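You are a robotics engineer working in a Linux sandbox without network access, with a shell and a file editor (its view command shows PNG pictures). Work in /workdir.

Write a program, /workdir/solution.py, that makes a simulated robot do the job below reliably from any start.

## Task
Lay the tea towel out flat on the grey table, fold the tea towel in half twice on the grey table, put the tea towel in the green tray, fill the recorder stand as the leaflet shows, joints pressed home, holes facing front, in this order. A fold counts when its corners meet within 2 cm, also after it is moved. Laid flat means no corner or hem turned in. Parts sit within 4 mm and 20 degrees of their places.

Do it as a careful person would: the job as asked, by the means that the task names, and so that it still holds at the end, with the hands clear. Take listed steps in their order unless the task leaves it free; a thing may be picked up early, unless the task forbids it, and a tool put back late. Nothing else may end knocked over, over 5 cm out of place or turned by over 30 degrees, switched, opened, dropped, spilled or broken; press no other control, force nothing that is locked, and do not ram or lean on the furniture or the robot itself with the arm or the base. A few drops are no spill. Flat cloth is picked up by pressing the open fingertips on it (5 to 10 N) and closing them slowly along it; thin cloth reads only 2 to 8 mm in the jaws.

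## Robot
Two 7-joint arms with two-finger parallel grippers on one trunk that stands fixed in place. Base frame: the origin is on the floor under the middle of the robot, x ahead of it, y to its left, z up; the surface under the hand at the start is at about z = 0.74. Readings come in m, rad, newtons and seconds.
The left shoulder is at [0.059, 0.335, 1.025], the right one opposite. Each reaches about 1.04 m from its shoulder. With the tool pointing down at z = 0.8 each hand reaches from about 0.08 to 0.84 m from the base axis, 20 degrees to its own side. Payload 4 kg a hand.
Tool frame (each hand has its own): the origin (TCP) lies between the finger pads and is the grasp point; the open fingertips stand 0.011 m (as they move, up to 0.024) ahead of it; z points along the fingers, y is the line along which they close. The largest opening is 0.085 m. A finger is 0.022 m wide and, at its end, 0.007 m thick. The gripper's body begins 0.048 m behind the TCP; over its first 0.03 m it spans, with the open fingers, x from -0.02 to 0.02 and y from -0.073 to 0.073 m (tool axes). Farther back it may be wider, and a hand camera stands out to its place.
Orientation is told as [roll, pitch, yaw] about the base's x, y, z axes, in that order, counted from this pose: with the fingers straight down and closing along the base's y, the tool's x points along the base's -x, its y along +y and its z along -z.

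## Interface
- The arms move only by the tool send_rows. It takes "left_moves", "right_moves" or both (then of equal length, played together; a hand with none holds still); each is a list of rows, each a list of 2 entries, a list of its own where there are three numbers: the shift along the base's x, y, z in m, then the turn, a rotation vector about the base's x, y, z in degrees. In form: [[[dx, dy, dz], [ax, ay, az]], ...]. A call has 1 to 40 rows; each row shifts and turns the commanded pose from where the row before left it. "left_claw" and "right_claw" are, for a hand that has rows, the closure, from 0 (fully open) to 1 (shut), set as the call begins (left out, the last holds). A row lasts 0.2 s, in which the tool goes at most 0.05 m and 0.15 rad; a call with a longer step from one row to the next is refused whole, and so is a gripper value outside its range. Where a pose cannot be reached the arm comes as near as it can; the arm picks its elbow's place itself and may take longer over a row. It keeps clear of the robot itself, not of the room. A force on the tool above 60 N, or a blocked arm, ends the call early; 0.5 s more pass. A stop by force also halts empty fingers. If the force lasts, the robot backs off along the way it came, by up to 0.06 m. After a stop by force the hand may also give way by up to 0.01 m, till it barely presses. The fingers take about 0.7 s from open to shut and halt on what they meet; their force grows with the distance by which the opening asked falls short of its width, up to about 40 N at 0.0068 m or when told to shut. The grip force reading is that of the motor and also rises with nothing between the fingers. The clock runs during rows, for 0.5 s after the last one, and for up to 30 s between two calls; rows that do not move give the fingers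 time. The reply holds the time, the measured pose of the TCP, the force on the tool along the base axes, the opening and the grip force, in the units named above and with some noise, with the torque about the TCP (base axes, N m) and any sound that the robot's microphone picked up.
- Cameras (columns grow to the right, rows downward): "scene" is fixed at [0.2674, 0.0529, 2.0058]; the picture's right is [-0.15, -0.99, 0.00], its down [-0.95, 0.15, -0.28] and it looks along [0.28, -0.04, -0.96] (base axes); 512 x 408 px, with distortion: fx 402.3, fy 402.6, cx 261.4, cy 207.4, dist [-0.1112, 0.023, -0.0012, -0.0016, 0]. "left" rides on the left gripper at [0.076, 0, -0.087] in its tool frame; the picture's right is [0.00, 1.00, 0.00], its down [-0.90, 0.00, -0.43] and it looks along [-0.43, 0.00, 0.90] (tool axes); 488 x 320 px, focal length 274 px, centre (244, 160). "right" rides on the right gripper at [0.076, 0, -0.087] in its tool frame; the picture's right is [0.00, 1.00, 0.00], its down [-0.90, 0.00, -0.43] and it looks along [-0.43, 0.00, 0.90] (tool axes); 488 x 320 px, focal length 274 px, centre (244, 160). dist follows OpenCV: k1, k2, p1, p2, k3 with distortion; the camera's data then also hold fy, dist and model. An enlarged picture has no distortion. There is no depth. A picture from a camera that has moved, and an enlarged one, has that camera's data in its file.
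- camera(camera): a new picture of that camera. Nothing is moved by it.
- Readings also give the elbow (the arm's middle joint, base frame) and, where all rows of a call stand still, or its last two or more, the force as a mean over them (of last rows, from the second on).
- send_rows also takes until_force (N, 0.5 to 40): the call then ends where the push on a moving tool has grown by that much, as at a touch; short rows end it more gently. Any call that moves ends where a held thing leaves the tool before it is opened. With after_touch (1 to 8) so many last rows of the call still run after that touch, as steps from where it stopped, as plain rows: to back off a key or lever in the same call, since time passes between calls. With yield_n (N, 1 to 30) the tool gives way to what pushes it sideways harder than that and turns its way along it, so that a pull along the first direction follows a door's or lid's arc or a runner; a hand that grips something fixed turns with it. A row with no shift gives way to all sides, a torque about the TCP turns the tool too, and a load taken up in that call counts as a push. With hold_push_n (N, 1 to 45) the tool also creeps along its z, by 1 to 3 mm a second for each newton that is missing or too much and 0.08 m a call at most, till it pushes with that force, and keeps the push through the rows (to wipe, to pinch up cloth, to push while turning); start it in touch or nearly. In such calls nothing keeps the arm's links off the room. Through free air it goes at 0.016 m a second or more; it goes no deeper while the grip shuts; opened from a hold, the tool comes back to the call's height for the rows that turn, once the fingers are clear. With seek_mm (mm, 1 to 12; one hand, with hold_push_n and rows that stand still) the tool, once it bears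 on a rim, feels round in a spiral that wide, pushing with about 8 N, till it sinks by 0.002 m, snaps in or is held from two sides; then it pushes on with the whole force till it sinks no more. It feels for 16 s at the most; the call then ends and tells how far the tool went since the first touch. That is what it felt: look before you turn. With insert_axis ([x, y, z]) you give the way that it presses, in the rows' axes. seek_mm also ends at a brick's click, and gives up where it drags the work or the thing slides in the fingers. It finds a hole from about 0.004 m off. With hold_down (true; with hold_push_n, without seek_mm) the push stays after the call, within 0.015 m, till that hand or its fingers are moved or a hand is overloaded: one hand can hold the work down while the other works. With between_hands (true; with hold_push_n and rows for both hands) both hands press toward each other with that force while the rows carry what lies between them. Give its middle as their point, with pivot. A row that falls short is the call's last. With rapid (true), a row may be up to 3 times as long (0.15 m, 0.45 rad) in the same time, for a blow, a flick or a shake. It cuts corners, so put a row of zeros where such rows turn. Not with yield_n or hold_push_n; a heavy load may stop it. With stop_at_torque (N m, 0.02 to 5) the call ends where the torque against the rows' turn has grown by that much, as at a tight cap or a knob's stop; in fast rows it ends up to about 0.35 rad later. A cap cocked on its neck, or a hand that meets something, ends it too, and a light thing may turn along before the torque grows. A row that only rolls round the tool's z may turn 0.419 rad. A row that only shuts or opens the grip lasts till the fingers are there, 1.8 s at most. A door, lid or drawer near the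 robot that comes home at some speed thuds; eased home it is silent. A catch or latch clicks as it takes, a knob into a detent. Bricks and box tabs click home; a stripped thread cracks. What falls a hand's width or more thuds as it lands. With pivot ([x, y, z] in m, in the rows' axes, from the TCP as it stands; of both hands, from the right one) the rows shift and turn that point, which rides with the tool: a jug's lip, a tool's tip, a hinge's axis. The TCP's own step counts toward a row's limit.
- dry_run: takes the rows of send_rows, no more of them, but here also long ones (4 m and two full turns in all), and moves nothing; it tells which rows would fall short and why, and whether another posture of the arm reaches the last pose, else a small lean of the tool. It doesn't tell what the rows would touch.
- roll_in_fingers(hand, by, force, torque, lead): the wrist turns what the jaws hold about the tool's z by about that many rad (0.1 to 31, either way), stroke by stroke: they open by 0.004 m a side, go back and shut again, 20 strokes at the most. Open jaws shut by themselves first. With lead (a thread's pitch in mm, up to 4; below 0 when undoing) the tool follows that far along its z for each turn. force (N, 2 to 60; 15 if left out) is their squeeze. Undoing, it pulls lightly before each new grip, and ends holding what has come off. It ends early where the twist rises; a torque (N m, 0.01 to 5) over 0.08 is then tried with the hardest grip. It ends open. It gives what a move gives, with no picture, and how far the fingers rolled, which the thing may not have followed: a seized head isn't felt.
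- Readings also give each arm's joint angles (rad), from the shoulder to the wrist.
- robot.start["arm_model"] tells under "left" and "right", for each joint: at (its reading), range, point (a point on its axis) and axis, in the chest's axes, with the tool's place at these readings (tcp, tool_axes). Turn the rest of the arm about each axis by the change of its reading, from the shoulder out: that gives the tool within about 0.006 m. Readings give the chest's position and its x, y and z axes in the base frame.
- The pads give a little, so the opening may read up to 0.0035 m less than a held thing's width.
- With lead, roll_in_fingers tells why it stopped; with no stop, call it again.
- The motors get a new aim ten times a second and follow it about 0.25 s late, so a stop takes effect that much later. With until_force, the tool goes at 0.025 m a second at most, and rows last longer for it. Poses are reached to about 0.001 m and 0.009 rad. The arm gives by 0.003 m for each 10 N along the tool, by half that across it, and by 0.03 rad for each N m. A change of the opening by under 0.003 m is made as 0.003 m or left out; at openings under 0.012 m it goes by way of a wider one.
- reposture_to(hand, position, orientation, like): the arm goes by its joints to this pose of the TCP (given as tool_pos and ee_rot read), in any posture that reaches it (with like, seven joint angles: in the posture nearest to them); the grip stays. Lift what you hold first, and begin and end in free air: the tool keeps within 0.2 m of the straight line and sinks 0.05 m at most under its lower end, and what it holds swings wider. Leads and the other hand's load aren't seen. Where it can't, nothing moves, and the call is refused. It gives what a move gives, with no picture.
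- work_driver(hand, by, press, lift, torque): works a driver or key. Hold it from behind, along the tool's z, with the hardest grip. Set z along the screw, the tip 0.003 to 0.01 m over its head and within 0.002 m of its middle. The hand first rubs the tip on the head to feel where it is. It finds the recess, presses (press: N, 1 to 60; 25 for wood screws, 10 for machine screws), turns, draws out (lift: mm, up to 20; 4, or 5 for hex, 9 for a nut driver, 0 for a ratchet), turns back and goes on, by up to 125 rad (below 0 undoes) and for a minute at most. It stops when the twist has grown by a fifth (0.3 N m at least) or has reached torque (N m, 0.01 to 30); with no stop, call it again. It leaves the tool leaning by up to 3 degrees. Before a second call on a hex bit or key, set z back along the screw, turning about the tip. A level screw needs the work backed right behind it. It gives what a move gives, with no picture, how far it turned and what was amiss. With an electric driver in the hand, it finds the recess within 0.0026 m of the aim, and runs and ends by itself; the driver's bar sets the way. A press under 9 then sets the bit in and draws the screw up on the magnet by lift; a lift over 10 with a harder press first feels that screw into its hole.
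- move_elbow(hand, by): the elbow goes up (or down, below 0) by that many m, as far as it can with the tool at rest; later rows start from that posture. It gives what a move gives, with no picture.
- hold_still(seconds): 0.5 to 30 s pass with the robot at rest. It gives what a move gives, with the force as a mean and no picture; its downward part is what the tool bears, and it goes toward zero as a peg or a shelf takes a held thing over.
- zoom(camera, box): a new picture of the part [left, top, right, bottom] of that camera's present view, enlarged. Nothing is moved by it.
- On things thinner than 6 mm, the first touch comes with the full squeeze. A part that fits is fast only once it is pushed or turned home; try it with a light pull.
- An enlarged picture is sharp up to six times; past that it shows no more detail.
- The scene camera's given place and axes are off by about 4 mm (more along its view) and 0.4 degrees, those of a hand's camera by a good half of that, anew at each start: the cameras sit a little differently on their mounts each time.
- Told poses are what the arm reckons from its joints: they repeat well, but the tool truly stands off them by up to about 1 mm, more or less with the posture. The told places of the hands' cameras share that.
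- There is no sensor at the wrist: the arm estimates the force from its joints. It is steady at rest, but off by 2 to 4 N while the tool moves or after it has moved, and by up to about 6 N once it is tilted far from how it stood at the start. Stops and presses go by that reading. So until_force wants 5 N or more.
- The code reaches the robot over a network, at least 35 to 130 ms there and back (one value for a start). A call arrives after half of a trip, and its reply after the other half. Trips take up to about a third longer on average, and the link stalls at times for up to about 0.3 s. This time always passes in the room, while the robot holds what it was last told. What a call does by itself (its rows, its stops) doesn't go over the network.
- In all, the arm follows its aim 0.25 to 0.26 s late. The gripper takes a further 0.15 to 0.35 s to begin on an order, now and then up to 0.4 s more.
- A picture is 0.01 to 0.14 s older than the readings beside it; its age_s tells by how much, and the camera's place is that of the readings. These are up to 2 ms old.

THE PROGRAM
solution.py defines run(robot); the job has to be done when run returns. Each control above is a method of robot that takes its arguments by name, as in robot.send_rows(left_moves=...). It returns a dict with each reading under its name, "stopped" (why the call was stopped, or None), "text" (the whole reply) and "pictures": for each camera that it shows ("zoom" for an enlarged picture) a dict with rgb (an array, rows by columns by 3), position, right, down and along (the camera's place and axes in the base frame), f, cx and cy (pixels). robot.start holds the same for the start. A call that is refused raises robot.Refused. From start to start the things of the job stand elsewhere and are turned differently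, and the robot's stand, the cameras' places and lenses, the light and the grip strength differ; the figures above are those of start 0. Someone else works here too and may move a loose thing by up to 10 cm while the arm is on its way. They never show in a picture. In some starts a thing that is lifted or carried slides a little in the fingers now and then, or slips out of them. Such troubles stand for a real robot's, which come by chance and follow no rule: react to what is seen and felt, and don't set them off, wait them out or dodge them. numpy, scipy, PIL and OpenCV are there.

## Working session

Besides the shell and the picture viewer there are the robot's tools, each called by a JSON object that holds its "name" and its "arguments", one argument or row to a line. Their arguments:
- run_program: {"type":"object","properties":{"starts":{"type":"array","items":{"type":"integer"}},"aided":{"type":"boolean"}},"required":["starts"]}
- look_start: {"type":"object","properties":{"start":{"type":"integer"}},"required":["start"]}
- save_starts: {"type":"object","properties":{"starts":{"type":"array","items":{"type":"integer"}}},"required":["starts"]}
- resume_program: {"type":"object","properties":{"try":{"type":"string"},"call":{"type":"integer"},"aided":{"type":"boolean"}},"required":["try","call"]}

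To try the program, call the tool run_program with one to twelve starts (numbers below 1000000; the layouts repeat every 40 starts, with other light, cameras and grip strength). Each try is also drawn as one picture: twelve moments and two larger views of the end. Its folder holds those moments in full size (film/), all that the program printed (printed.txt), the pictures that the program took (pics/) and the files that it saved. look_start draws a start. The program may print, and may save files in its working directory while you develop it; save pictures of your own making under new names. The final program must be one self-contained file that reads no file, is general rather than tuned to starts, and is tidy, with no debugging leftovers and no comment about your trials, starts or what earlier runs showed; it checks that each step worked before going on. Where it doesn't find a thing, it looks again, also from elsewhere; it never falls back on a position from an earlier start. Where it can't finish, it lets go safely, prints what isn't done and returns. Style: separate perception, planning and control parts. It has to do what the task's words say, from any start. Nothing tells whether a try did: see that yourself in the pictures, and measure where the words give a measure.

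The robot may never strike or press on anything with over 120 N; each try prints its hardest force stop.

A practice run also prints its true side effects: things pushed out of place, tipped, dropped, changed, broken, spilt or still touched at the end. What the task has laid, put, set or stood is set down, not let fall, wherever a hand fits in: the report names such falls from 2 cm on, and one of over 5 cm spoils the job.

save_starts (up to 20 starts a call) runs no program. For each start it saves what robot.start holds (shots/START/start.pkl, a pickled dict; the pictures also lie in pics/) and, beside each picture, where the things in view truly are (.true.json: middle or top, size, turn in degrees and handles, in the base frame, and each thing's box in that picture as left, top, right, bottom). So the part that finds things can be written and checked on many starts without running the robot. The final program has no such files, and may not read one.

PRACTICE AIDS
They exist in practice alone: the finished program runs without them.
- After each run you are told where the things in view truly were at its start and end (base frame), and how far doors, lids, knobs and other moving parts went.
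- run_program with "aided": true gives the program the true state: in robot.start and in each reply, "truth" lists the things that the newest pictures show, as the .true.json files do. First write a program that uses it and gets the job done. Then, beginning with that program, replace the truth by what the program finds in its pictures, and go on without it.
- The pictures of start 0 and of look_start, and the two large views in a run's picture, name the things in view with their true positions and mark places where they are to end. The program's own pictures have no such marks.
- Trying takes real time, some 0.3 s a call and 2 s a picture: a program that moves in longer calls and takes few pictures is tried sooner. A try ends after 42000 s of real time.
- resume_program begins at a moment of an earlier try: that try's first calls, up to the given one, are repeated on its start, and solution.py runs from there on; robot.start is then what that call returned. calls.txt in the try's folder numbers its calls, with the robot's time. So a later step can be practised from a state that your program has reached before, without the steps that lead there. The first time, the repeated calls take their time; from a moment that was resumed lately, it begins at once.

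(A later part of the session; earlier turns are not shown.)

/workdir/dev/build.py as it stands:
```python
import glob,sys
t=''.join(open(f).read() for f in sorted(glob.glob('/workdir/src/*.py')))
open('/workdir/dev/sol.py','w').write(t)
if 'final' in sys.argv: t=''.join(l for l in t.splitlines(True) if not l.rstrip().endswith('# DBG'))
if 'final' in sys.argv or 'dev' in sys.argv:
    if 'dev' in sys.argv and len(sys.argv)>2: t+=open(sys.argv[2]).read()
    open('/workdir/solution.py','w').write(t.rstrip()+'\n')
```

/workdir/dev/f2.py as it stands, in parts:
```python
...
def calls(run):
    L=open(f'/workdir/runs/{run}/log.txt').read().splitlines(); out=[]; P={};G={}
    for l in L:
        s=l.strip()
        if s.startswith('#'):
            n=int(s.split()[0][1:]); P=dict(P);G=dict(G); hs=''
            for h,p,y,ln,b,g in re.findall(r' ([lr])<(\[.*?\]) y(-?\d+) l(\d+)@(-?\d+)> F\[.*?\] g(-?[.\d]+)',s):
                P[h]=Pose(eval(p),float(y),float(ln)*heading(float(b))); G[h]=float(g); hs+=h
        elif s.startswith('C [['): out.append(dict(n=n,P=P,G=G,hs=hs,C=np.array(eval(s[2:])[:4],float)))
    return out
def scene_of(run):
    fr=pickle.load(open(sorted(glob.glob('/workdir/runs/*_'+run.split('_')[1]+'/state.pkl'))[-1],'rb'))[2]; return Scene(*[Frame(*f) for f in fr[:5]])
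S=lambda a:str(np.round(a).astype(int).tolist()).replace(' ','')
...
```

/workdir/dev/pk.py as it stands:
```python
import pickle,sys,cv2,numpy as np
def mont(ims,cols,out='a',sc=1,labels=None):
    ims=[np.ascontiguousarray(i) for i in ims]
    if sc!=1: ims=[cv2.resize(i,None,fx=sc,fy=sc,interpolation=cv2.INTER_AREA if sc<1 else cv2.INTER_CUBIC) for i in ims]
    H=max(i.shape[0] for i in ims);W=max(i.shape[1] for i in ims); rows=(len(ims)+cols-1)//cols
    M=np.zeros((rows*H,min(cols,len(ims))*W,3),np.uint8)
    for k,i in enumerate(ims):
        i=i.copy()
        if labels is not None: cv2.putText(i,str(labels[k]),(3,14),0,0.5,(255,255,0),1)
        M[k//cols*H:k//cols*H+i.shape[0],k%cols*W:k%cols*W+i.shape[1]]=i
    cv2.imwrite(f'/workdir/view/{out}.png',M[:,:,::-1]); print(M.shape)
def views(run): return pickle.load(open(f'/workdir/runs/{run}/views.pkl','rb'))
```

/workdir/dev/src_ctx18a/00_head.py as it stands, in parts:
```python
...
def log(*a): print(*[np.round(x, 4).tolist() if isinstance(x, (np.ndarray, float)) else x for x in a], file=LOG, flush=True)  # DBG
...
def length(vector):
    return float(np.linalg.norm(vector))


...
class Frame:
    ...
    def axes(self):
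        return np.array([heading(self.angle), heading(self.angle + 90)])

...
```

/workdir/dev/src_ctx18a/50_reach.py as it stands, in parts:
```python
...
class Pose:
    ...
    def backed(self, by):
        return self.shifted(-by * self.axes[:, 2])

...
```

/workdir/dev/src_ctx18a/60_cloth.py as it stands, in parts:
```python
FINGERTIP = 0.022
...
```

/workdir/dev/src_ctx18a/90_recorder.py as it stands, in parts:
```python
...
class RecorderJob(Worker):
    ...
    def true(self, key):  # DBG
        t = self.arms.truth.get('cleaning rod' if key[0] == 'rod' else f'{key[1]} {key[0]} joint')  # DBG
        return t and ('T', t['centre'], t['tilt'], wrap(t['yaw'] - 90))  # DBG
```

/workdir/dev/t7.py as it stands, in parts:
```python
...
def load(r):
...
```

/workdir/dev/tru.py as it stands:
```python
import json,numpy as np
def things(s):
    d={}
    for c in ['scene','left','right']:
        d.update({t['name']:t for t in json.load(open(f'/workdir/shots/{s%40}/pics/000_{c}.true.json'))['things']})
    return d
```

```bash
cd /workdir/dev && cat > f16.py <<'E'
"""f16.py RUN...: stow budget, corners 3,1,2 relative to corner 0 in the table's axes (mm)"""
from f2 import *
for run in sorted(sum((glob.glob(f'/workdir/runs/{p}*') for p in sys.argv[1:]),[])):
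    run=run.split('/')[-1]; K=calls(run); T=scene_of(run).table
    loc=lambda d:T.axes@d[:2]
    k=next((i for i,c in enumerate(K) if c['hs']=='lr' and .02<c['G']['r']<.032 and K[i-1]['G']['l']<.008 and K[i-1]['hs']=='lr' and 70<c['P']['r'].yaw<110 and length(c['P']['l'].lean)>20),None)
    if k is None: continue
    a=max(i for i in range(k) if K[i]['G']['l']>.055 and K[i]['P']['l'].p[2]>.8); g=max(i for i in range(k) if K[i]['hs']=='r')
    rel=lambda c:' '.join(S(loc(c['C'][i]-c['C'][0])) for i in (3,1,2))
    mx=lambda c:int(max(np.linalg.norm(c['C'][i]-c['C'][j]) for i in range(4) for j in range(4)))
    e=next((i for i in range(k,len(K)) if K[i]['G']['l']>.08),len(K)-1)
    print(run[:3],run[9:],'x%.2f'%K[a]['P']['l'].p[0],'| ledge',rel(K[a]),'z',S(K[a]['C'][[3,0,1,2],2]),'| held',rel(K[g]),'| down',rel(K[k-1]),'| rel',rel(K[e]),mx(K[a]),mx(K[g]),mx(K[e]))
E
python f16.py 095 096 097 | cut -c1-240
```

```text
095 122 x0.31 | ledge [-1,-2] [-6,5] [-5,14] z [-12,-10,-1,-1] | held [9,0] [-4,6] [-7,13] | down [107,-104] [-3,4] [-6,10] | rel [107,-122] [-5,1] [-12,8] 19 51 176
095 123 x0.29 | ledge [2,-4] [1,-15] [-2,-14] z [-14,-10,-3,-2] | held [2,-5] [0,-7] [-6,-6] | down [2,-3] [0,-6] [-7,-6] | rel [0,-6] [3,-10] [-1,-12] 16 9 13
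095 125 x0.40 | ledge [9,-6] [3,-1] [1,-4] z [-12,-4,-1,0] | held [3,-4] [5,2] [0,0] | down [1,-3] [3,1] [-1,-1] | rel [-3,-7] [1,1] [-8,-14] 14 10 20
095 128 x0.37 | ledge [1,1] [0,8] [-2,5] z [-11,-7,-6,-2] | held [4,-1] [2,7] [-1,6] | down [3,0] [0,6] [-1,4] | rel [4,7] [0,6] [-1,-6] 10 13 15
095 150 x0.43 | ledge [-1,-2] [10,11] [4,13] z [-5,-3,-15,-6] | held [1,-2] [14,1] [16,5] | down [2,-2] [13,1] [16,4] | rel [4,4] [13,13] [14,17] 19 17 22
095 152 x0.40 | ledge [1,-2] [2,-1] [-2,3] z [-13,-11,-6,-3] | held [7,-5] [2,0] [-2,3] | down [6,-3] [2,1] [-1,2] | rel [1,-9] [2,-1] [-5,-4] 11 16 9
095 154 x0.34 | ledge [6,2] [5,2] [5,5] z [-13,-7,1,3] | held [8,-1] [7,4] [5,7] | down [6,1] [5,4] [7,4] | rel [5,0] [2,4] [1,-1] 16 14 8
095 157 x0.42 | ledge [6,-8] [-1,-3] [3,-3] z [-16,-8,-5,-1] | held [3,-6] [1,2] [1,2] | down [3,-5] [0,1] [1,1] | rel [3,-6] [-1,1] [-1,-3] 16 13 8
096 41 x0.37 | ledge [3,-5] [4,-13] [-2,1] z [-11,-8,-2,2] | held [4,-3] [16,-10] [11,12] | down [2,-1] [14,-8] [9,9] | rel [1,-5] [12,-12] [4,2] 16 28 19
096 44 x0.28 | ledge [2,-2] [2,-2] [2,-1] z [-10,-6,-3,3] | held [3,-4] [2,0] [0,1] | down [2,-2] [1,0] [-1,0] | rel [0,-3] [2,1] [0,-1] 13 9 5
096 47 x0.38 | ledge [4,-7] [7,-10] [6,4] z [-7,-3,3,7] | held [8,-3] [17,-7] [12,13] | down [5,-3] [14,-7] [13,9] | rel [4,-7] [8,-11] [8,4] 18 28 19
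097 50 x0.33 | ledge [6,-4] [-1,4] [0,3] z [-12,-7,-5,-1] | held [4,-4] [1,4] [0,4] | down [4,-2] [1,4] [0,3] | rel [3,-5] [0,4] [-1,-1] 14 14 9
097 54 x0.35 | ledge [4,-3] [0,2] [1,2] z [-7,-3,-1,1] | held [10,-9] [1,3] [-1,3] | down [10,-8] [3,2] [0,1] | rel [11,-12] [-11,-9] [-12,-10] 9 22 23
097 55 x0.31 | ledge [2,-1] [4,29] [-3,14] z [-11,-6,-6,2] | held [2,-2] [24,23] [3,15] | down [-37,-140] [-123,-21] [-145,-28] | rel [-40,-135] [-154,-14] [-161,-26] 29 49 166
097 56 x0.25 | ledge [4,-4] [19,11] [2,15] z [-19,-13,-9,-11] | held [9,-4] [18,9] [-2,15] | down [71,-49] [17,7] [-3,9] | rel [82,-52] [18,18] [-5,12] 24 51 108
097 58 x0.32 | ledge [2,-5] [-2,3] [-9,-2] z [-13,-11,-11,-3] | held [2,-5] [-6,4] [-9,1] | down [1,-4] [-7,3] [-11,-1] | rel [-2,-8] [-6,0] [-8,-11] 15 15 14
097 61 x0.31 | ledge [10,-5] [2,2] [-1,1] z [-16,-7,-5,-2] | held [2,-3] [2,4] [-3,3] | down [2,-2] [2,3] [-3,2] | rel [-4,-8] [6,3] [0,-1] 19 12 15
097 63 x0.38 | ledge [1,-2] [-2,-1] [-2,-1] z [-13,-12,-7,-1] | held [1,-3] [0,3] [0,4] | down [1,-2] [0,2] [-1,2] | rel [0,-5] [-3,0] [-7,-6] 12 12 10
097 64 x0.27 | ledge [1,-5] [0,4] [-1,2] z [-9,-7,-4,1] | held [5,-4] [2,4] [0,3] | down [4,-2] [3,3] [-1,1] | rel [2,-3] [0,2] [-3,-8] 12 13 10
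097 89 x0.27 | ledge [1,-2] [-4,0] [-5,-2] z [-10,-4,-4,1] | held [-1,-4] [-9,1] [-13,-1] | down [-3,-2] [-10,0] [-15,-1] | rel [-3,-4] [-9,-3] [-24,-22] 12 14 32
097 92 x0.30 | ledge [-1,-2] [0,23] [-7,19] z [-14,-9,-8,-6] | held [0,-3] [7,12] [2,10] | down [47,-3] [-84,164] [-89,162] | rel [46,-3] [-95,188] [-100,178] 25 44 241
```

```bash
cd /workdir && cat src/50_reach.py
```

```text
# ============================================================================
# Planning
# ============================================================================

SHOULDER = {'left': np.array([0.06, 0.335, 1.025]), 'right': np.array([0.06, -0.335, 1.025])}
UPPER_ARM, FOREARM, WRIST_TO_TCP = 0.421, 0.314, 0.31
WIDEST = 0.0853
CAMERA_IN_TOOL = np.array([0.076, 0.0, -0.087])
CAMERA_TILT = 25.5
DOWN_AXES = np.diag([-1.0, 1.0, -1.0])


def lean_matrix(lean):
    return turned([lean[1], -lean[0], 0], 1)


class Pose:
    """A tool pose: turned by `yaw` about the vertical, then tipped so that the fingers point toward `lean`.

    The length of `lean` is the angle from straight down. At yaw 180 the camera is on the far side.
    """

    def __init__(self, p, yaw=180.0, lean=(0, 0)):
        self.p, self.yaw, self.lean = np.array(p, float), float(yaw), np.array(lean, float)
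        self.axes = lean_matrix(self.lean) @ turned(UP, self.yaw) @ DOWN_AXES

    @staticmethod
    def of(p, axes, near_yaw=180.0):
        lean = unit(axes[:2, 2]) * np.degrees(np.arccos(np.clip(-axes[2, 2], -1, 1)))
        upright = lean_matrix(lean).T @ axes @ DOWN_AXES
        return Pose(p, near_yaw + wrap(bearing(upright[:, 0]) - near_yaw), lean)

    def shifted(self, by):
        return Pose(self.p + (at_height(by, 0.0) if len(by) == 2 else by), self.yaw, self.lean)

    def at_z(self, z):
        return Pose(at_height(self.p, z), self.yaw, self.lean)

    def backed(self, by):
        return self.shifted(-by * self.axes[:, 2])

    def toward(self, other, t):
        return Pose(self.p + t * (other.p - self.p), self.yaw + t * (other.yaw - self.yaw),
                    self.lean + t * (other.lean - self.lean))

    def turn_to(self, other):
        return abs(other.yaw - self.yaw) + length(other.lean - self.lean)

    def world(self, points):
        return self.p + np.asarray(points) @ self.axes.T

    def local(self, points):
        return (np.asarray(points) - self.p) @ self.axes

    def __repr__(s): return f'<{np.round(s.p, 4).tolist()} y{s.yaw:.0f} l{length(s.lean):.0f}@{bearing(s.lean):.0f}>'  # DBG


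def middle_yaw(hand, pose):
    """The yaw at which the last wrist joint is in the middle of its range."""
    return 180 + bearing(pose.backed(WRIST_TO_TCP).p - SHOULDER[hand])


def wrist_span(hand, pose):
    return length(pose.backed(WRIST_TO_TCP).p - SHOULDER[hand])


def forearm_to(wrist):
    """The direction of the forearm, elbow up, for a wrist that far from its shoulder."""
    span, along = length(wrist), unit(wrist)
    foot = (UPPER_ARM ** 2 - FOREARM ** 2 + span ** 2) / (2 * span)
    return unit((span - foot) * along - np.sqrt(UPPER_ARM ** 2 - foot ** 2) * unit(UP - along[2] * along))


def in_reach(hand, pose, twist=158):
    """Whether the arm gets to the pose elbow up, with room in its joints.

    The wrist has to stay bent downward: where it straightens, the elbow swings out sideways.
    """
    wrist = pose.p - WRIST_TO_TCP * pose.axes[:, 2] - SHOULDER[hand]
    near_trunk = wrist[0] < 0.08 + 0.1 * max(0, -SIDE[hand] * wrist[1])
    if near_trunk or not 0.31 < length(wrist) < 0.71 or abs(pose.yaw - 180 - bearing(wrist)) > twist:
        return False
    forearm, outward = forearm_to(wrist), at_height(unit(wrist[:2]), 0.0)
    under = forearm[2] * outward - (forearm @ outward) * UP
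    return forearm @ pose.axes[:, 2] > np.cos(np.radians(108)) and under @ pose.axes[:, 2] > 0.2


def eased(hand, pose, way=None, most=50):
    """The pose, leaned no more than the arm needs: along `way`, else along the line from the shoulder."""
    way = unit((pose.p - SHOULDER[hand])[:2]) if way is None else way
    options = (Pose(pose.p, pose.yaw, pose.lean + way * lean) for lean in sorted(range(-most, most + 1, 2), key=abs))
    return next((option for option in options if in_reach(hand, option, twist=np.inf)), None)


def unwound(hand, pose):
    """The same pose with its yaw inside the last joint's range."""
    middle = middle_yaw(hand, pose)
    return Pose(pose.p, middle + wrap(pose.yaw - middle), pose.lean)


def eye(target, yaw, tilt, distance):
    """The pose whose camera looks at the target along `yaw`, `tilt` away from straight down."""
    pose = Pose(np.zeros(3), yaw, heading(yaw) * (tilt - CAMERA_TILT))
    sight = lean_matrix(heading(yaw) * tilt) @ -UP
    return pose.shifted(np.asarray(target) - sight * distance - pose.world(CAMERA_IN_TOOL))


def finger_reach(opening):
    """How far the fingertips stand ahead of the TCP."""
    return np.sqrt(0.0571 ** 2 - (opening / 2 - 0.0051) ** 2) - 0.032


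def hand_balls(opening):
    """Balls (x, y, z, radius in the tool frame) that fill the fingers, the gripper, the camera and the wrist."""
    inner, tip = opening / 2, finger_reach(opening)
    links = [((inner + 0.0035, tip - 0.0035), (inner + 0.008, tip - 0.04), 0.011, 0.004),
             ((inner + 0.008, tip - 0.04), (inner + 0.0255, tip - 0.051), 0.0135, 0.007),
             ((inner + 0.0255, tip - 0.051), (0.062, -0.08), 0.0135, 0.007),
             ((inner + 0.008, tip - 0.046), (0.0132, -0.077), 0.0195, 0.007)]
    balls = [(x, side * y, z, radius) for start, end, half_width, radius in links for y, z in np.linspace(start, end, 5)
             for x in np.linspace(radius - half_width, half_width - radius, 3) for side in (1, -1)]
    balls += [(0, y, -0.1, 0.034) for y in (-0.012, 0.012)] + [(0, 0, z, 0.046) for z in np.arange(-0.33, -0.12, 0.025)]
    balls += [(x, y, -0.102, 0.02) for x in (-0.038, 0.055, 0.08) for y in (-0.012, 0.012)]
    return np.array(balls)


def forearm_balls(hand, pose, swing=0.0):
    """Balls that fill the forearm, and the room that it takes if the elbow swings aside by that much."""
    wrist = pose.backed(WRIST_TO_TCP).p
    return np.array([[*(wrist - far * forearm_to(wrist - SHOULDER[hand])), 0.046 + swing * far / FOREARM]
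                     for far in np.arange(0, FOREARM, 0.04)])


def placed(balls, pose):
    return np.column_stack([pose.world(balls[:, :3]), balls[:, 3]])


@dataclass(eq=False)
class Block:
    """An upright box to keep clear of."""
    frame: Frame
    size: np.ndarray
    top: float

    def distance(self, points):
        return outside(*(np.abs(self.frame.local(points)) - np.asarray(self.size) / 2).T, points[:, 2] - self.top)


class Tent(Block):
    """A folded card that stands on its two long edges."""

    def distance(self, points):
        x, y = np.abs(self.frame.local(points)).T
        slope = unit([self.top - TABLE_Z, self.size[0] / 2])
        return outside(x * slope[0] + (points[:, 2] - self.top) * slope[1] - 0.01, y - self.size[1] / 2 - 0.01,
                       points[:, 2] - self.top)


class OtherHand:
    """The hand that stays where it is, with the margin that the robot keeps from it."""

    def __init__(self, pose):
        self.balls = placed(np.array([(0, 0, z, 0.085) for z in np.arange(-0.33, 0, 0.05)] + [(0.06, 0, -0.1, 0.07)]), pose)

    def distance(self, points):
        return (np.linalg.norm(points[:, None] - self.balls[:, :3], axis=2) - self.balls[:, 3]).min(1)


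def clearance(balls, obstacles):
    return min((float((thing.distance(balls[:, :3]) - balls[:, 3]).min()) for thing in obstacles), default=1.0)


def room_blocks(table):
    """The walls behind and to the right of the table, and the robot's own stand."""
    return [Block(Frame(table.world([TABLE_SIZE[0] / 2 + 0.5, 0]), table.angle), (1, 4), 3),
            Block(Frame(table.world([0, -TABLE_SIZE[1] / 2 - 0.5]), table.angle), (4, 1), 3),
            Block(Frame(np.zeros(2), 0), (0.35, 0.94), 0.75)]


class Chain:
    """An arm's joints, for foreseeing where its elbow goes."""

    def __init__(self, model, chest):
        self.zero, self.axes = np.array(model['at']), np.array(model['axis'], float)
        self.points = np.vstack([model['point'], model['tcp']]) + chest

    def joints(self, angles):
        points, axes = self.points.copy(), self.axes.copy()
        for i, angle in enumerate(np.degrees(angles - self.zero)):
            turn = turned(axes[i], angle)
            points[i + 1:] = points[i] + (points[i + 1:] - points[i]) @ turn.T
            axes[i + 1:] = axes[i + 1:] @ turn.T
        return points, axes

    def jacobian(self, angles):
        points, axes = self.joints(angles)
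        return np.vstack([np.cross(axes, points[7] - points[:7]).T, axes.T])

    def safe_rows(self, angles, rows, walls):
        """How many of the rows can run before the elbow has swung too far aside or toward a wall."""
        angles = np.array(angles, float)
        for count, (shift, turn) in enumerate(rows):
            for _ in range(2):
                angles += np.linalg.pinv(self.jacobian(angles), 0.01) @ np.r_[shift, np.radians(turn)] / 2
            shoulder, elbow, wrist = self.joints(angles)[0][[1, 3, 5]]
            aside = unit(np.cross(UP, wrist - shoulder))
            swing = (elbow - shoulder) @ aside
            room, best = (clearance(np.array([[*place, 0]]), walls) for place in (elbow, elbow - swing * aside))
            if abs(swing) > 0.15 or abs(angles[2]) > 0.8 or room < min(0.11, best - 0.025):
                return count
        return len(rows)

    def untwisting(self, angles):
        """Postures, all with the same tool pose, that take the twist out of the upper arm and so raise the elbow."""
        angles, count, postures = np.array(angles, float), int(abs(angles[2]) / 0.45) + 1, []
        step = -angles[2] / count / 10
        for _ in range(count):
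            for _ in range(10):
                jacobian = self.jacobian(angles)
                angles += np.insert(np.linalg.pinv(np.delete(jacobian, 2, 1), 0.01) @ (-step * jacobian[:, 2]), 2, step)
            postures.append(angles.copy())
        return postures


def way_clearance(poses, balls, obstacles):
    """The least clearance along straight legs between poses."""
    steps = [a.toward(b, t) for a, b in zip(poses, poses[1:])
             for t in np.linspace(0, 1, int(length(b.p - a.p) / 0.012 + a.turn_to(b) / 8) + 2)]
    return clearance(np.concatenate([placed(balls, pose) for pose in steps]), obstacles)


def route(hand, start, goal, balls, obstacles):
    """Poses that lead up, across and down to the goal, no higher than need be; None if there is no way."""
    def climb(pose, z):
        return [eased(hand, pose.at_z(level)) for level in np.linspace(pose.p[2], z, int((z - pose.p[2]) / 0.09) + 2)[1:]]

    walls = obstacles[:2]
    beside_wall = min(clearance(placed(balls, pose), walls) for pose in (start, goal))
    for bulge in (0, 0.1):
        for z in np.arange(max(start.p[2], goal.p[2]), 1.35, 0.025):
            up, down = climb(start, z), climb(goal, z)
            if None in up + down:
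                break
            ends = [pose.shifted([0, bulge]) for pose in (up[-1], down[-1])]
            across = [eased(hand, ends[0].toward(ends[1], t)) for t in (np.linspace(0, 1, 5) if bulge else (0.25, 0.5, 0.75))]
            level = [up[-1], *across, down[-1]]
            if None not in across and way_clearance(level, balls, obstacles[2:]) > 0.022 \
                    and way_clearance(level, balls, walls) > min(0.022, beside_wall - 0.003):
                return [*up, *across, *down[::-1], goal]
    return None


def viewpoint(hand, target, yaw, tilt, distance, obstacles, screens=()):
    """A clear, reachable camera pose near the one asked for, with no screen before the target; None if there is none."""
    changes = sorted(itertools.product(range(-40, 41, 10), range(-30, 21, 5), range(0, 21, 4)),
                     key=lambda c: abs(c[0]) + 2 * abs(c[1]) + 2 * c[2])
    balls = hand_balls(WIDEST)
    for more_yaw, more_tilt, farther in changes:
        pose = unwound(hand, eye(target, yaw + more_yaw, tilt + more_tilt, distance + farther / 100))
        sight = np.column_stack([np.linspace(target, pose.world(CAMERA_IN_TOOL), 30)[2:], np.full(28, 0.012)])
        if in_reach(hand, pose) and clearance(placed(balls, pose), obstacles) > 0.03 and clearance(sight, screens) > 0:
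            return pose
    return None
```

```bash
cd /workdir/dev && cat > f17.py <<'E'
"""f17.py RUN...: how corners move at the release in the tray, and where they end relative to the tray's centre"""
from f2 import *
for run in sorted(sum((glob.glob(f'/workdir/runs/{p}*') for p in sys.argv[1:]),[])):
    run=run.split('/')[-1]; K=calls(run); T=scene_of(run).table
    loc=lambda d:T.axes@d[:2]
    k=next((i for i,c in enumerate(K) if c['hs']=='lr' and .012<c['G']['r']<.032 and K[i-1]['G']['l']<.008 and K[i-1]['hs']=='lr' and 70<c['P']['r'].yaw<110 and length(c['P']['l'].lean)>20),None)
    if k is None: continue
    n=0
    for l in open(f'/workdir/runs/{run}/log.txt'):
        if l.startswith('   #'): n=int(l.split()[0][1:])
        if l.startswith('tray') and n<K[k]['n']: tr=np.array(eval(l[l.rindex('['):]))*1000
    e=next((i for i in range(k,len(K)) if K[i]['G']['l']>.08),len(K)-1)
    tip=lambda c,h:c['P'][h].backed(-FINGERTIP).p*1000
    print(run[:3],run[9:],'tips',S(loc(tip(K[k-1],'l')-tr)),S(loc(tip(K[k-1],'r')-tr)),'gr',K[k-1]['G']['r'],'moved',*[S(loc(K[e]['C'][i]-K[k-1]['C'][i])) for i in (3,0,1,2)],'c0 at',S(loc(K[e]['C'][0]-tr)),'z',S(K[e]['C'][[3,0,1,2],2]))
E
python f17.py 096 097 | cut -c1-240; cat t35.py
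```

```text
096 41 tips [-81,44] [-72,-51] gr 0.0016 moved [-6,19] [-5,23] [-7,19] [-10,16] c0 at [-94,77] z [5,6,8,20]
096 44 tips [-82,49] [-73,-50] gr 0.0027 moved [-17,14] [-15,15] [-14,16] [-14,14] c0 at [-103,76] z [5,6,8,9]
096 47 tips [-79,49] [-72,-48] gr 0.0025 moved [-8,15] [-7,20] [-12,15] [-12,14] c0 at [-91,76] z [5,7,8,21]
097 50 tips [-84,49] [-75,-49] gr 0.002 moved [-16,13] [-15,16] [-16,16] [-16,12] c0 at [-108,75] z [5,6,8,9]
097 54 tips [-85,48] [-75,-50] gr 0.002 moved [-8,15] [-9,19] [-24,9] [-22,9] c0 at [-99,82] z [5,8,5,8]
097 55 tips [-77,45] [-67,-61] gr 0.0022 moved [-3,4] [-1,-1] [-32,6] [-17,1] c0 at [52,79] z [5,5,5,5]
097 56 tips [-75,47] [-66,-52] gr 0.0048 moved [-3,-4] [-14,-1] [-13,10] [-16,2] c0 at [-107,49] z [5,5,5,13]
097 58 tips [-80,43] [-70,-59] gr 0.002 moved [-27,11] [-24,15] [-23,12] [-21,4] c0 at [-109,71] z [5,6,5,10]
097 61 tips [-80,47] [-71,-52] gr 0.002 moved [-27,8] [-20,14] [-16,15] [-17,12] c0 at [-110,74] z [5,6,6,11]
097 63 tips [-80,49] [-70,-50] gr 0.0021 moved [-14,20] [-14,23] [-16,21] [-19,15] c0 at [-97,84] z [5,6,6,10]
097 64 tips [-80,48] [-72,-51] gr 0.002 moved [-24,15] [-22,15] [-25,15] [-25,7] c0 at [-113,74] z [5,7,8,10]
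097 89 tips [-81,51] [-71,-51] gr 0.0028 moved [-19,16] [-19,18] [-18,15] [-28,-3] c0 at [-98,83] z [5,7,6,6]
097 92 tips [-75,39] [-66,-47] gr 0.0115 moved [-1,0] [0,0] [-12,25] [-11,17] c0 at [-5,-108] z [48,5,5,6]
"""stow legs and tray ironing in all layouts"""
from lay import *
for s in range(40):
    sc=layout(s)
    if not sc: continue
    lane=towel_lane(sc); ly=sc.table.local(lane.origin)[1]; edge=ledge(sc.table,ly+.035); place=at_ledge(edge,QUARTER); sc.tray=Frame(place+.26*edge.axes[0],edge.angle)
    legs=stowing(edge,{'left':np.array([-.008,-.025]),'right':np.array([0,-.13])},np.array([.26,0]))
    sh=Sheet(sc.tray.corners([.195,.146]),0)
    ir=[ironing(sh,c,sc.obstacles('tray'),.011,.035) for c in (0,1)]
    tb=np.array([[*p,TABLE_Z+.02,0] for a,b in zip(sc.tray.corners(TRAY_SIZE),np.roll(sc.tray.corners(TRAY_SIZE),1,0)) for p in np.linspace(a,b,20)])
    print(s,'span %.2f'%min(wrist_span(h,p) for l in legs for h,p in l.items()),'btw %d'%(1000*min(room_between(l,0) for l in legs)),[i and round(length(i[1]['left'].lean)) for i in ir],'tray %d'%(1000*clearance(tb,sc.obstacles('tray')[3:])),end=' | ' if s%3<2 else '\n')
```

```bash
cd /workdir && python - <<'E'
import sys; sys.path.insert(0,'dev')
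from pk import *
ims=[];labs=[]
for s in (50,58,61,63,64,89):
    V=views(f'097_start{s}')
    i=max(i for i,v in enumerate(V) if v['hand']=='scene')
    for v in (V[i],V[i+2]):
        ims.append(cv2.resize(v['rgb'],(488,320),interpolation=cv2.INTER_AREA)); labs.append(f"{s}#{v['call']}")
mont(ims,4,sc=.75,labels=labs)
E
cat dev/xr.py | head -60; cat dev/b.sh
```

```text
(720, 1464, 3)


def resumed(robot,run=None):
    import glob
    run=sorted(glob.glob('/workdir/runs/*_'+os.path.basename(os.getcwd()).split('_')[1]+'/state.pkl'))[-1]
    arms=Arms(robot); arms.mount,arms.grey,fr=pickle.load(open(run,'rb'))
    scene=Scene(*[Frame(*f) for f in fr]); arms.walls=room_blocks(scene.table); job=TowelJob(arms,scene); job.home=scene.tray; scene.tray=Frame(scene.table.world([-.155,.4725]),scene.table.angle) if int(run.split("/")[3][:3])<77 else tray_berth(scene.table)
    return arms,job
def run(robot):
    try: test(robot)
    except Exception:
        import traceback; log(traceback.format_exc())
    finally: pickle.dump(KEEP,open('views.pkl','wb'))
#!/bin/bash
cd /workdir; cat dev/xr.py dev/$1.py > /tmp/x.py; python dev/build.py dev /tmp/x.py; python -m py_compile solution.py
```

View /workdir/view/a.png

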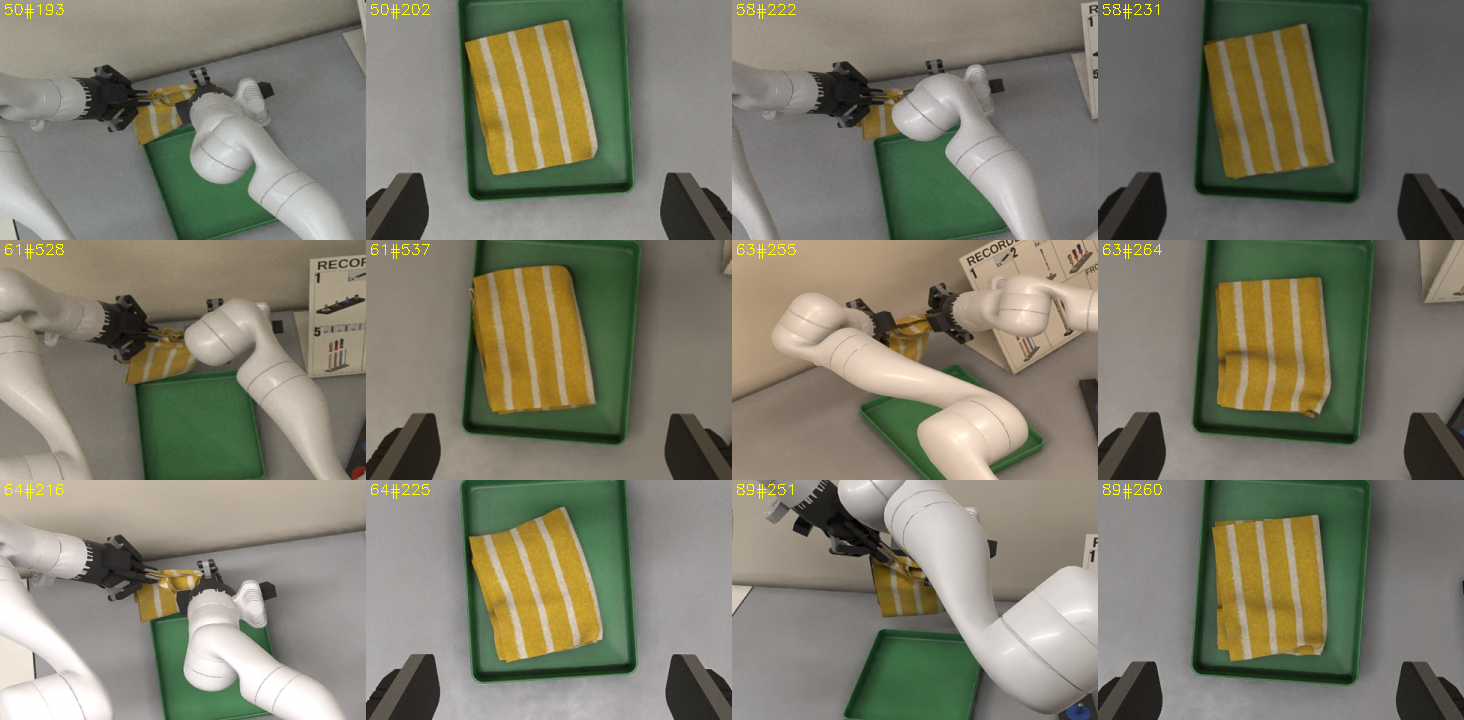

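```bash
cd /workdir && cat dev/ed.py dev/lay.py dev/x3.py && python - <<'E'
import json,glob,pickle
seen={}
for f in glob.glob('shots/*/pics/*.true.json')+glob.glob('shots/*/*.true.json'):
    d=json.load(open(f)); d=d if isinstance(d,list) else d.get('things',d)
    for t in d:
        if 'joint' in t['name']: continue
        seen.setdefault(t['name'],[]).append(t)
for k,v in seen.items(): print(k,len(v),{a:v[0].get(a) for a in ('centre','top','size','top_z')})
s=pickle.load(open('shots/0/start.pkl','rb')); print(s['arm_model']['left']['range'])
E
```

```text
def sub(f,a,b,n=1):
    import glob
    f=glob.glob('/workdir/src/'+f+'*')[0]; t=open(f).read(); assert t.count(a)>=1 and (n==0 or t.count(a)==n),(f,t.count(a),a[:60]); open(f,'w').write(t.replace(a,b))
def between(f,a,b,new):
    import glob
    f=glob.glob('/workdir/src/'+f+'*')[0]; t=open(f).read(); i=t.index(a); j=t.index(b,i+1) if b else len(t); open(f,'w').write(t[:i]+new+t[j:])
import sys,glob; sys.path.insert(0,'/workdir/dev')
import sol; from sol import *
from tru import things
sol.log=lambda *a:None
def layout(s):
    st=[f for f in sorted(glob.glob('/workdir/runs/*/state.pkl')) if int(f.split('start')[1].split('/')[0])%40==s and int(f.split('/')[3][:3])>=90]
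    if st: return Scene(*[Frame(*f) for f in pickle.load(open(st[-1],'rb'))[2]])
    T=things(s); F=lambda n,a=90:Frame(np.array((T[n].get('centre') or T[n]['top'])[:2]),wrap(T[n]['yaw']+a))
    lf=[n for n in T if 'leaf' in n]
    if not {'grey table','recorder stand','drying board'}<=set(T) or not lf: return None
    return Scene(F('grey table'),Frame(np.array([.6,.35]),0),F(lf[0]),F('recorder stand'),F('drying board'))
if __name__=='__main__':
  for s in range(40):
    sc=layout(s)
    if not sc: print(s,'-',end=' | '); continue
    T=sc.table; lane=towel_lane(sc); b=lane.local(tray_berth(T).origin)
    ys=[T.local(f.corners(z))[:,1].max() for f,z in ((sc.stand,STAND_SIZE),(sc.leaflet,LEAFLET_SIZE+.02),(sc.board,BOARD_SIZE+.08))]
    print(s,'x%d a%d'%(100*lane.origin[0],T.angle),'slb'[np.argmax(ys)],'y%d'%(100*T.local(lane.origin)[1]),'tray %d gap %d'%(100*(b[0]-.14),100*(b[1]-.1125-.146)),end=' | ' if s%3<2 else '\n')


def run(robot):
    try:
        arms=Arms(robot); scene=survey(arms)
        pickle.dump((arms.mount,arms.grey,[(f.origin,f.angle) for f in (scene.table,scene.tray,scene.leaflet,scene.stand,scene.board)]),open('state.pkl','wb'))
        job=TowelJob(arms,scene); log('lane',job.lane); TowelJob.fold_into_tray.__defaults__=(1,)
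        arms.watch=1; log('NOTE',job.run())
    except Exception:
        import traceback; log(traceback.format_exc())
    finally: pickle.dump(KEEP,open('views.pkl','wb'))
tea towel 120 {'centre': [0.558, -0.02, 0.758], 'top': None, 'size': None, 'top_z': 0.799}
grey table 114 {'centre': None, 'top': [0.604, 0.003, 0.74], 'size': [1.18, 0.62], 'top_z': None}
towel tray 114 {'centre': None, 'top': [0.585, 0.389, 0.744], 'size': [0.219, 0.274], 'top_z': None}
recorder stand 120 {'centre': [0.452, -0.162, 0.765], 'top': None, 'size': [0.07, 0.27, 0.05], 'top_z': None}
cleaning rod 117 {'centre': [0.625, -0.385, 0.855], 'top': None, 'size': [0.013, 0.013, 0.21], 'top_z': None}
drying board 120 {'centre': [0.493, -0.36, 0.759], 'top': None, 'size': [0.115, 0.31, 0.038], 'top_z': None}
leaflet 63 {'centre': [0.779, -0.376, 0.873], 'top': None, 'size': [0.42, 0.193, 0.265], 'top_z': None}
green tray 57 {'centre': [0.603, 0.361, 0.755], 'top': None, 'size': [0.225, 0.28, 0.03], 'top_z': None}
[[-3.05433, 3.05433], [-2.19911, 2.19911], [-3.05433, 3.05433], [0.03491, 2.53073], [-3.05433, 3.05433], [-2.04204, 2.04204], [-3.05433, 3.05433]]
```

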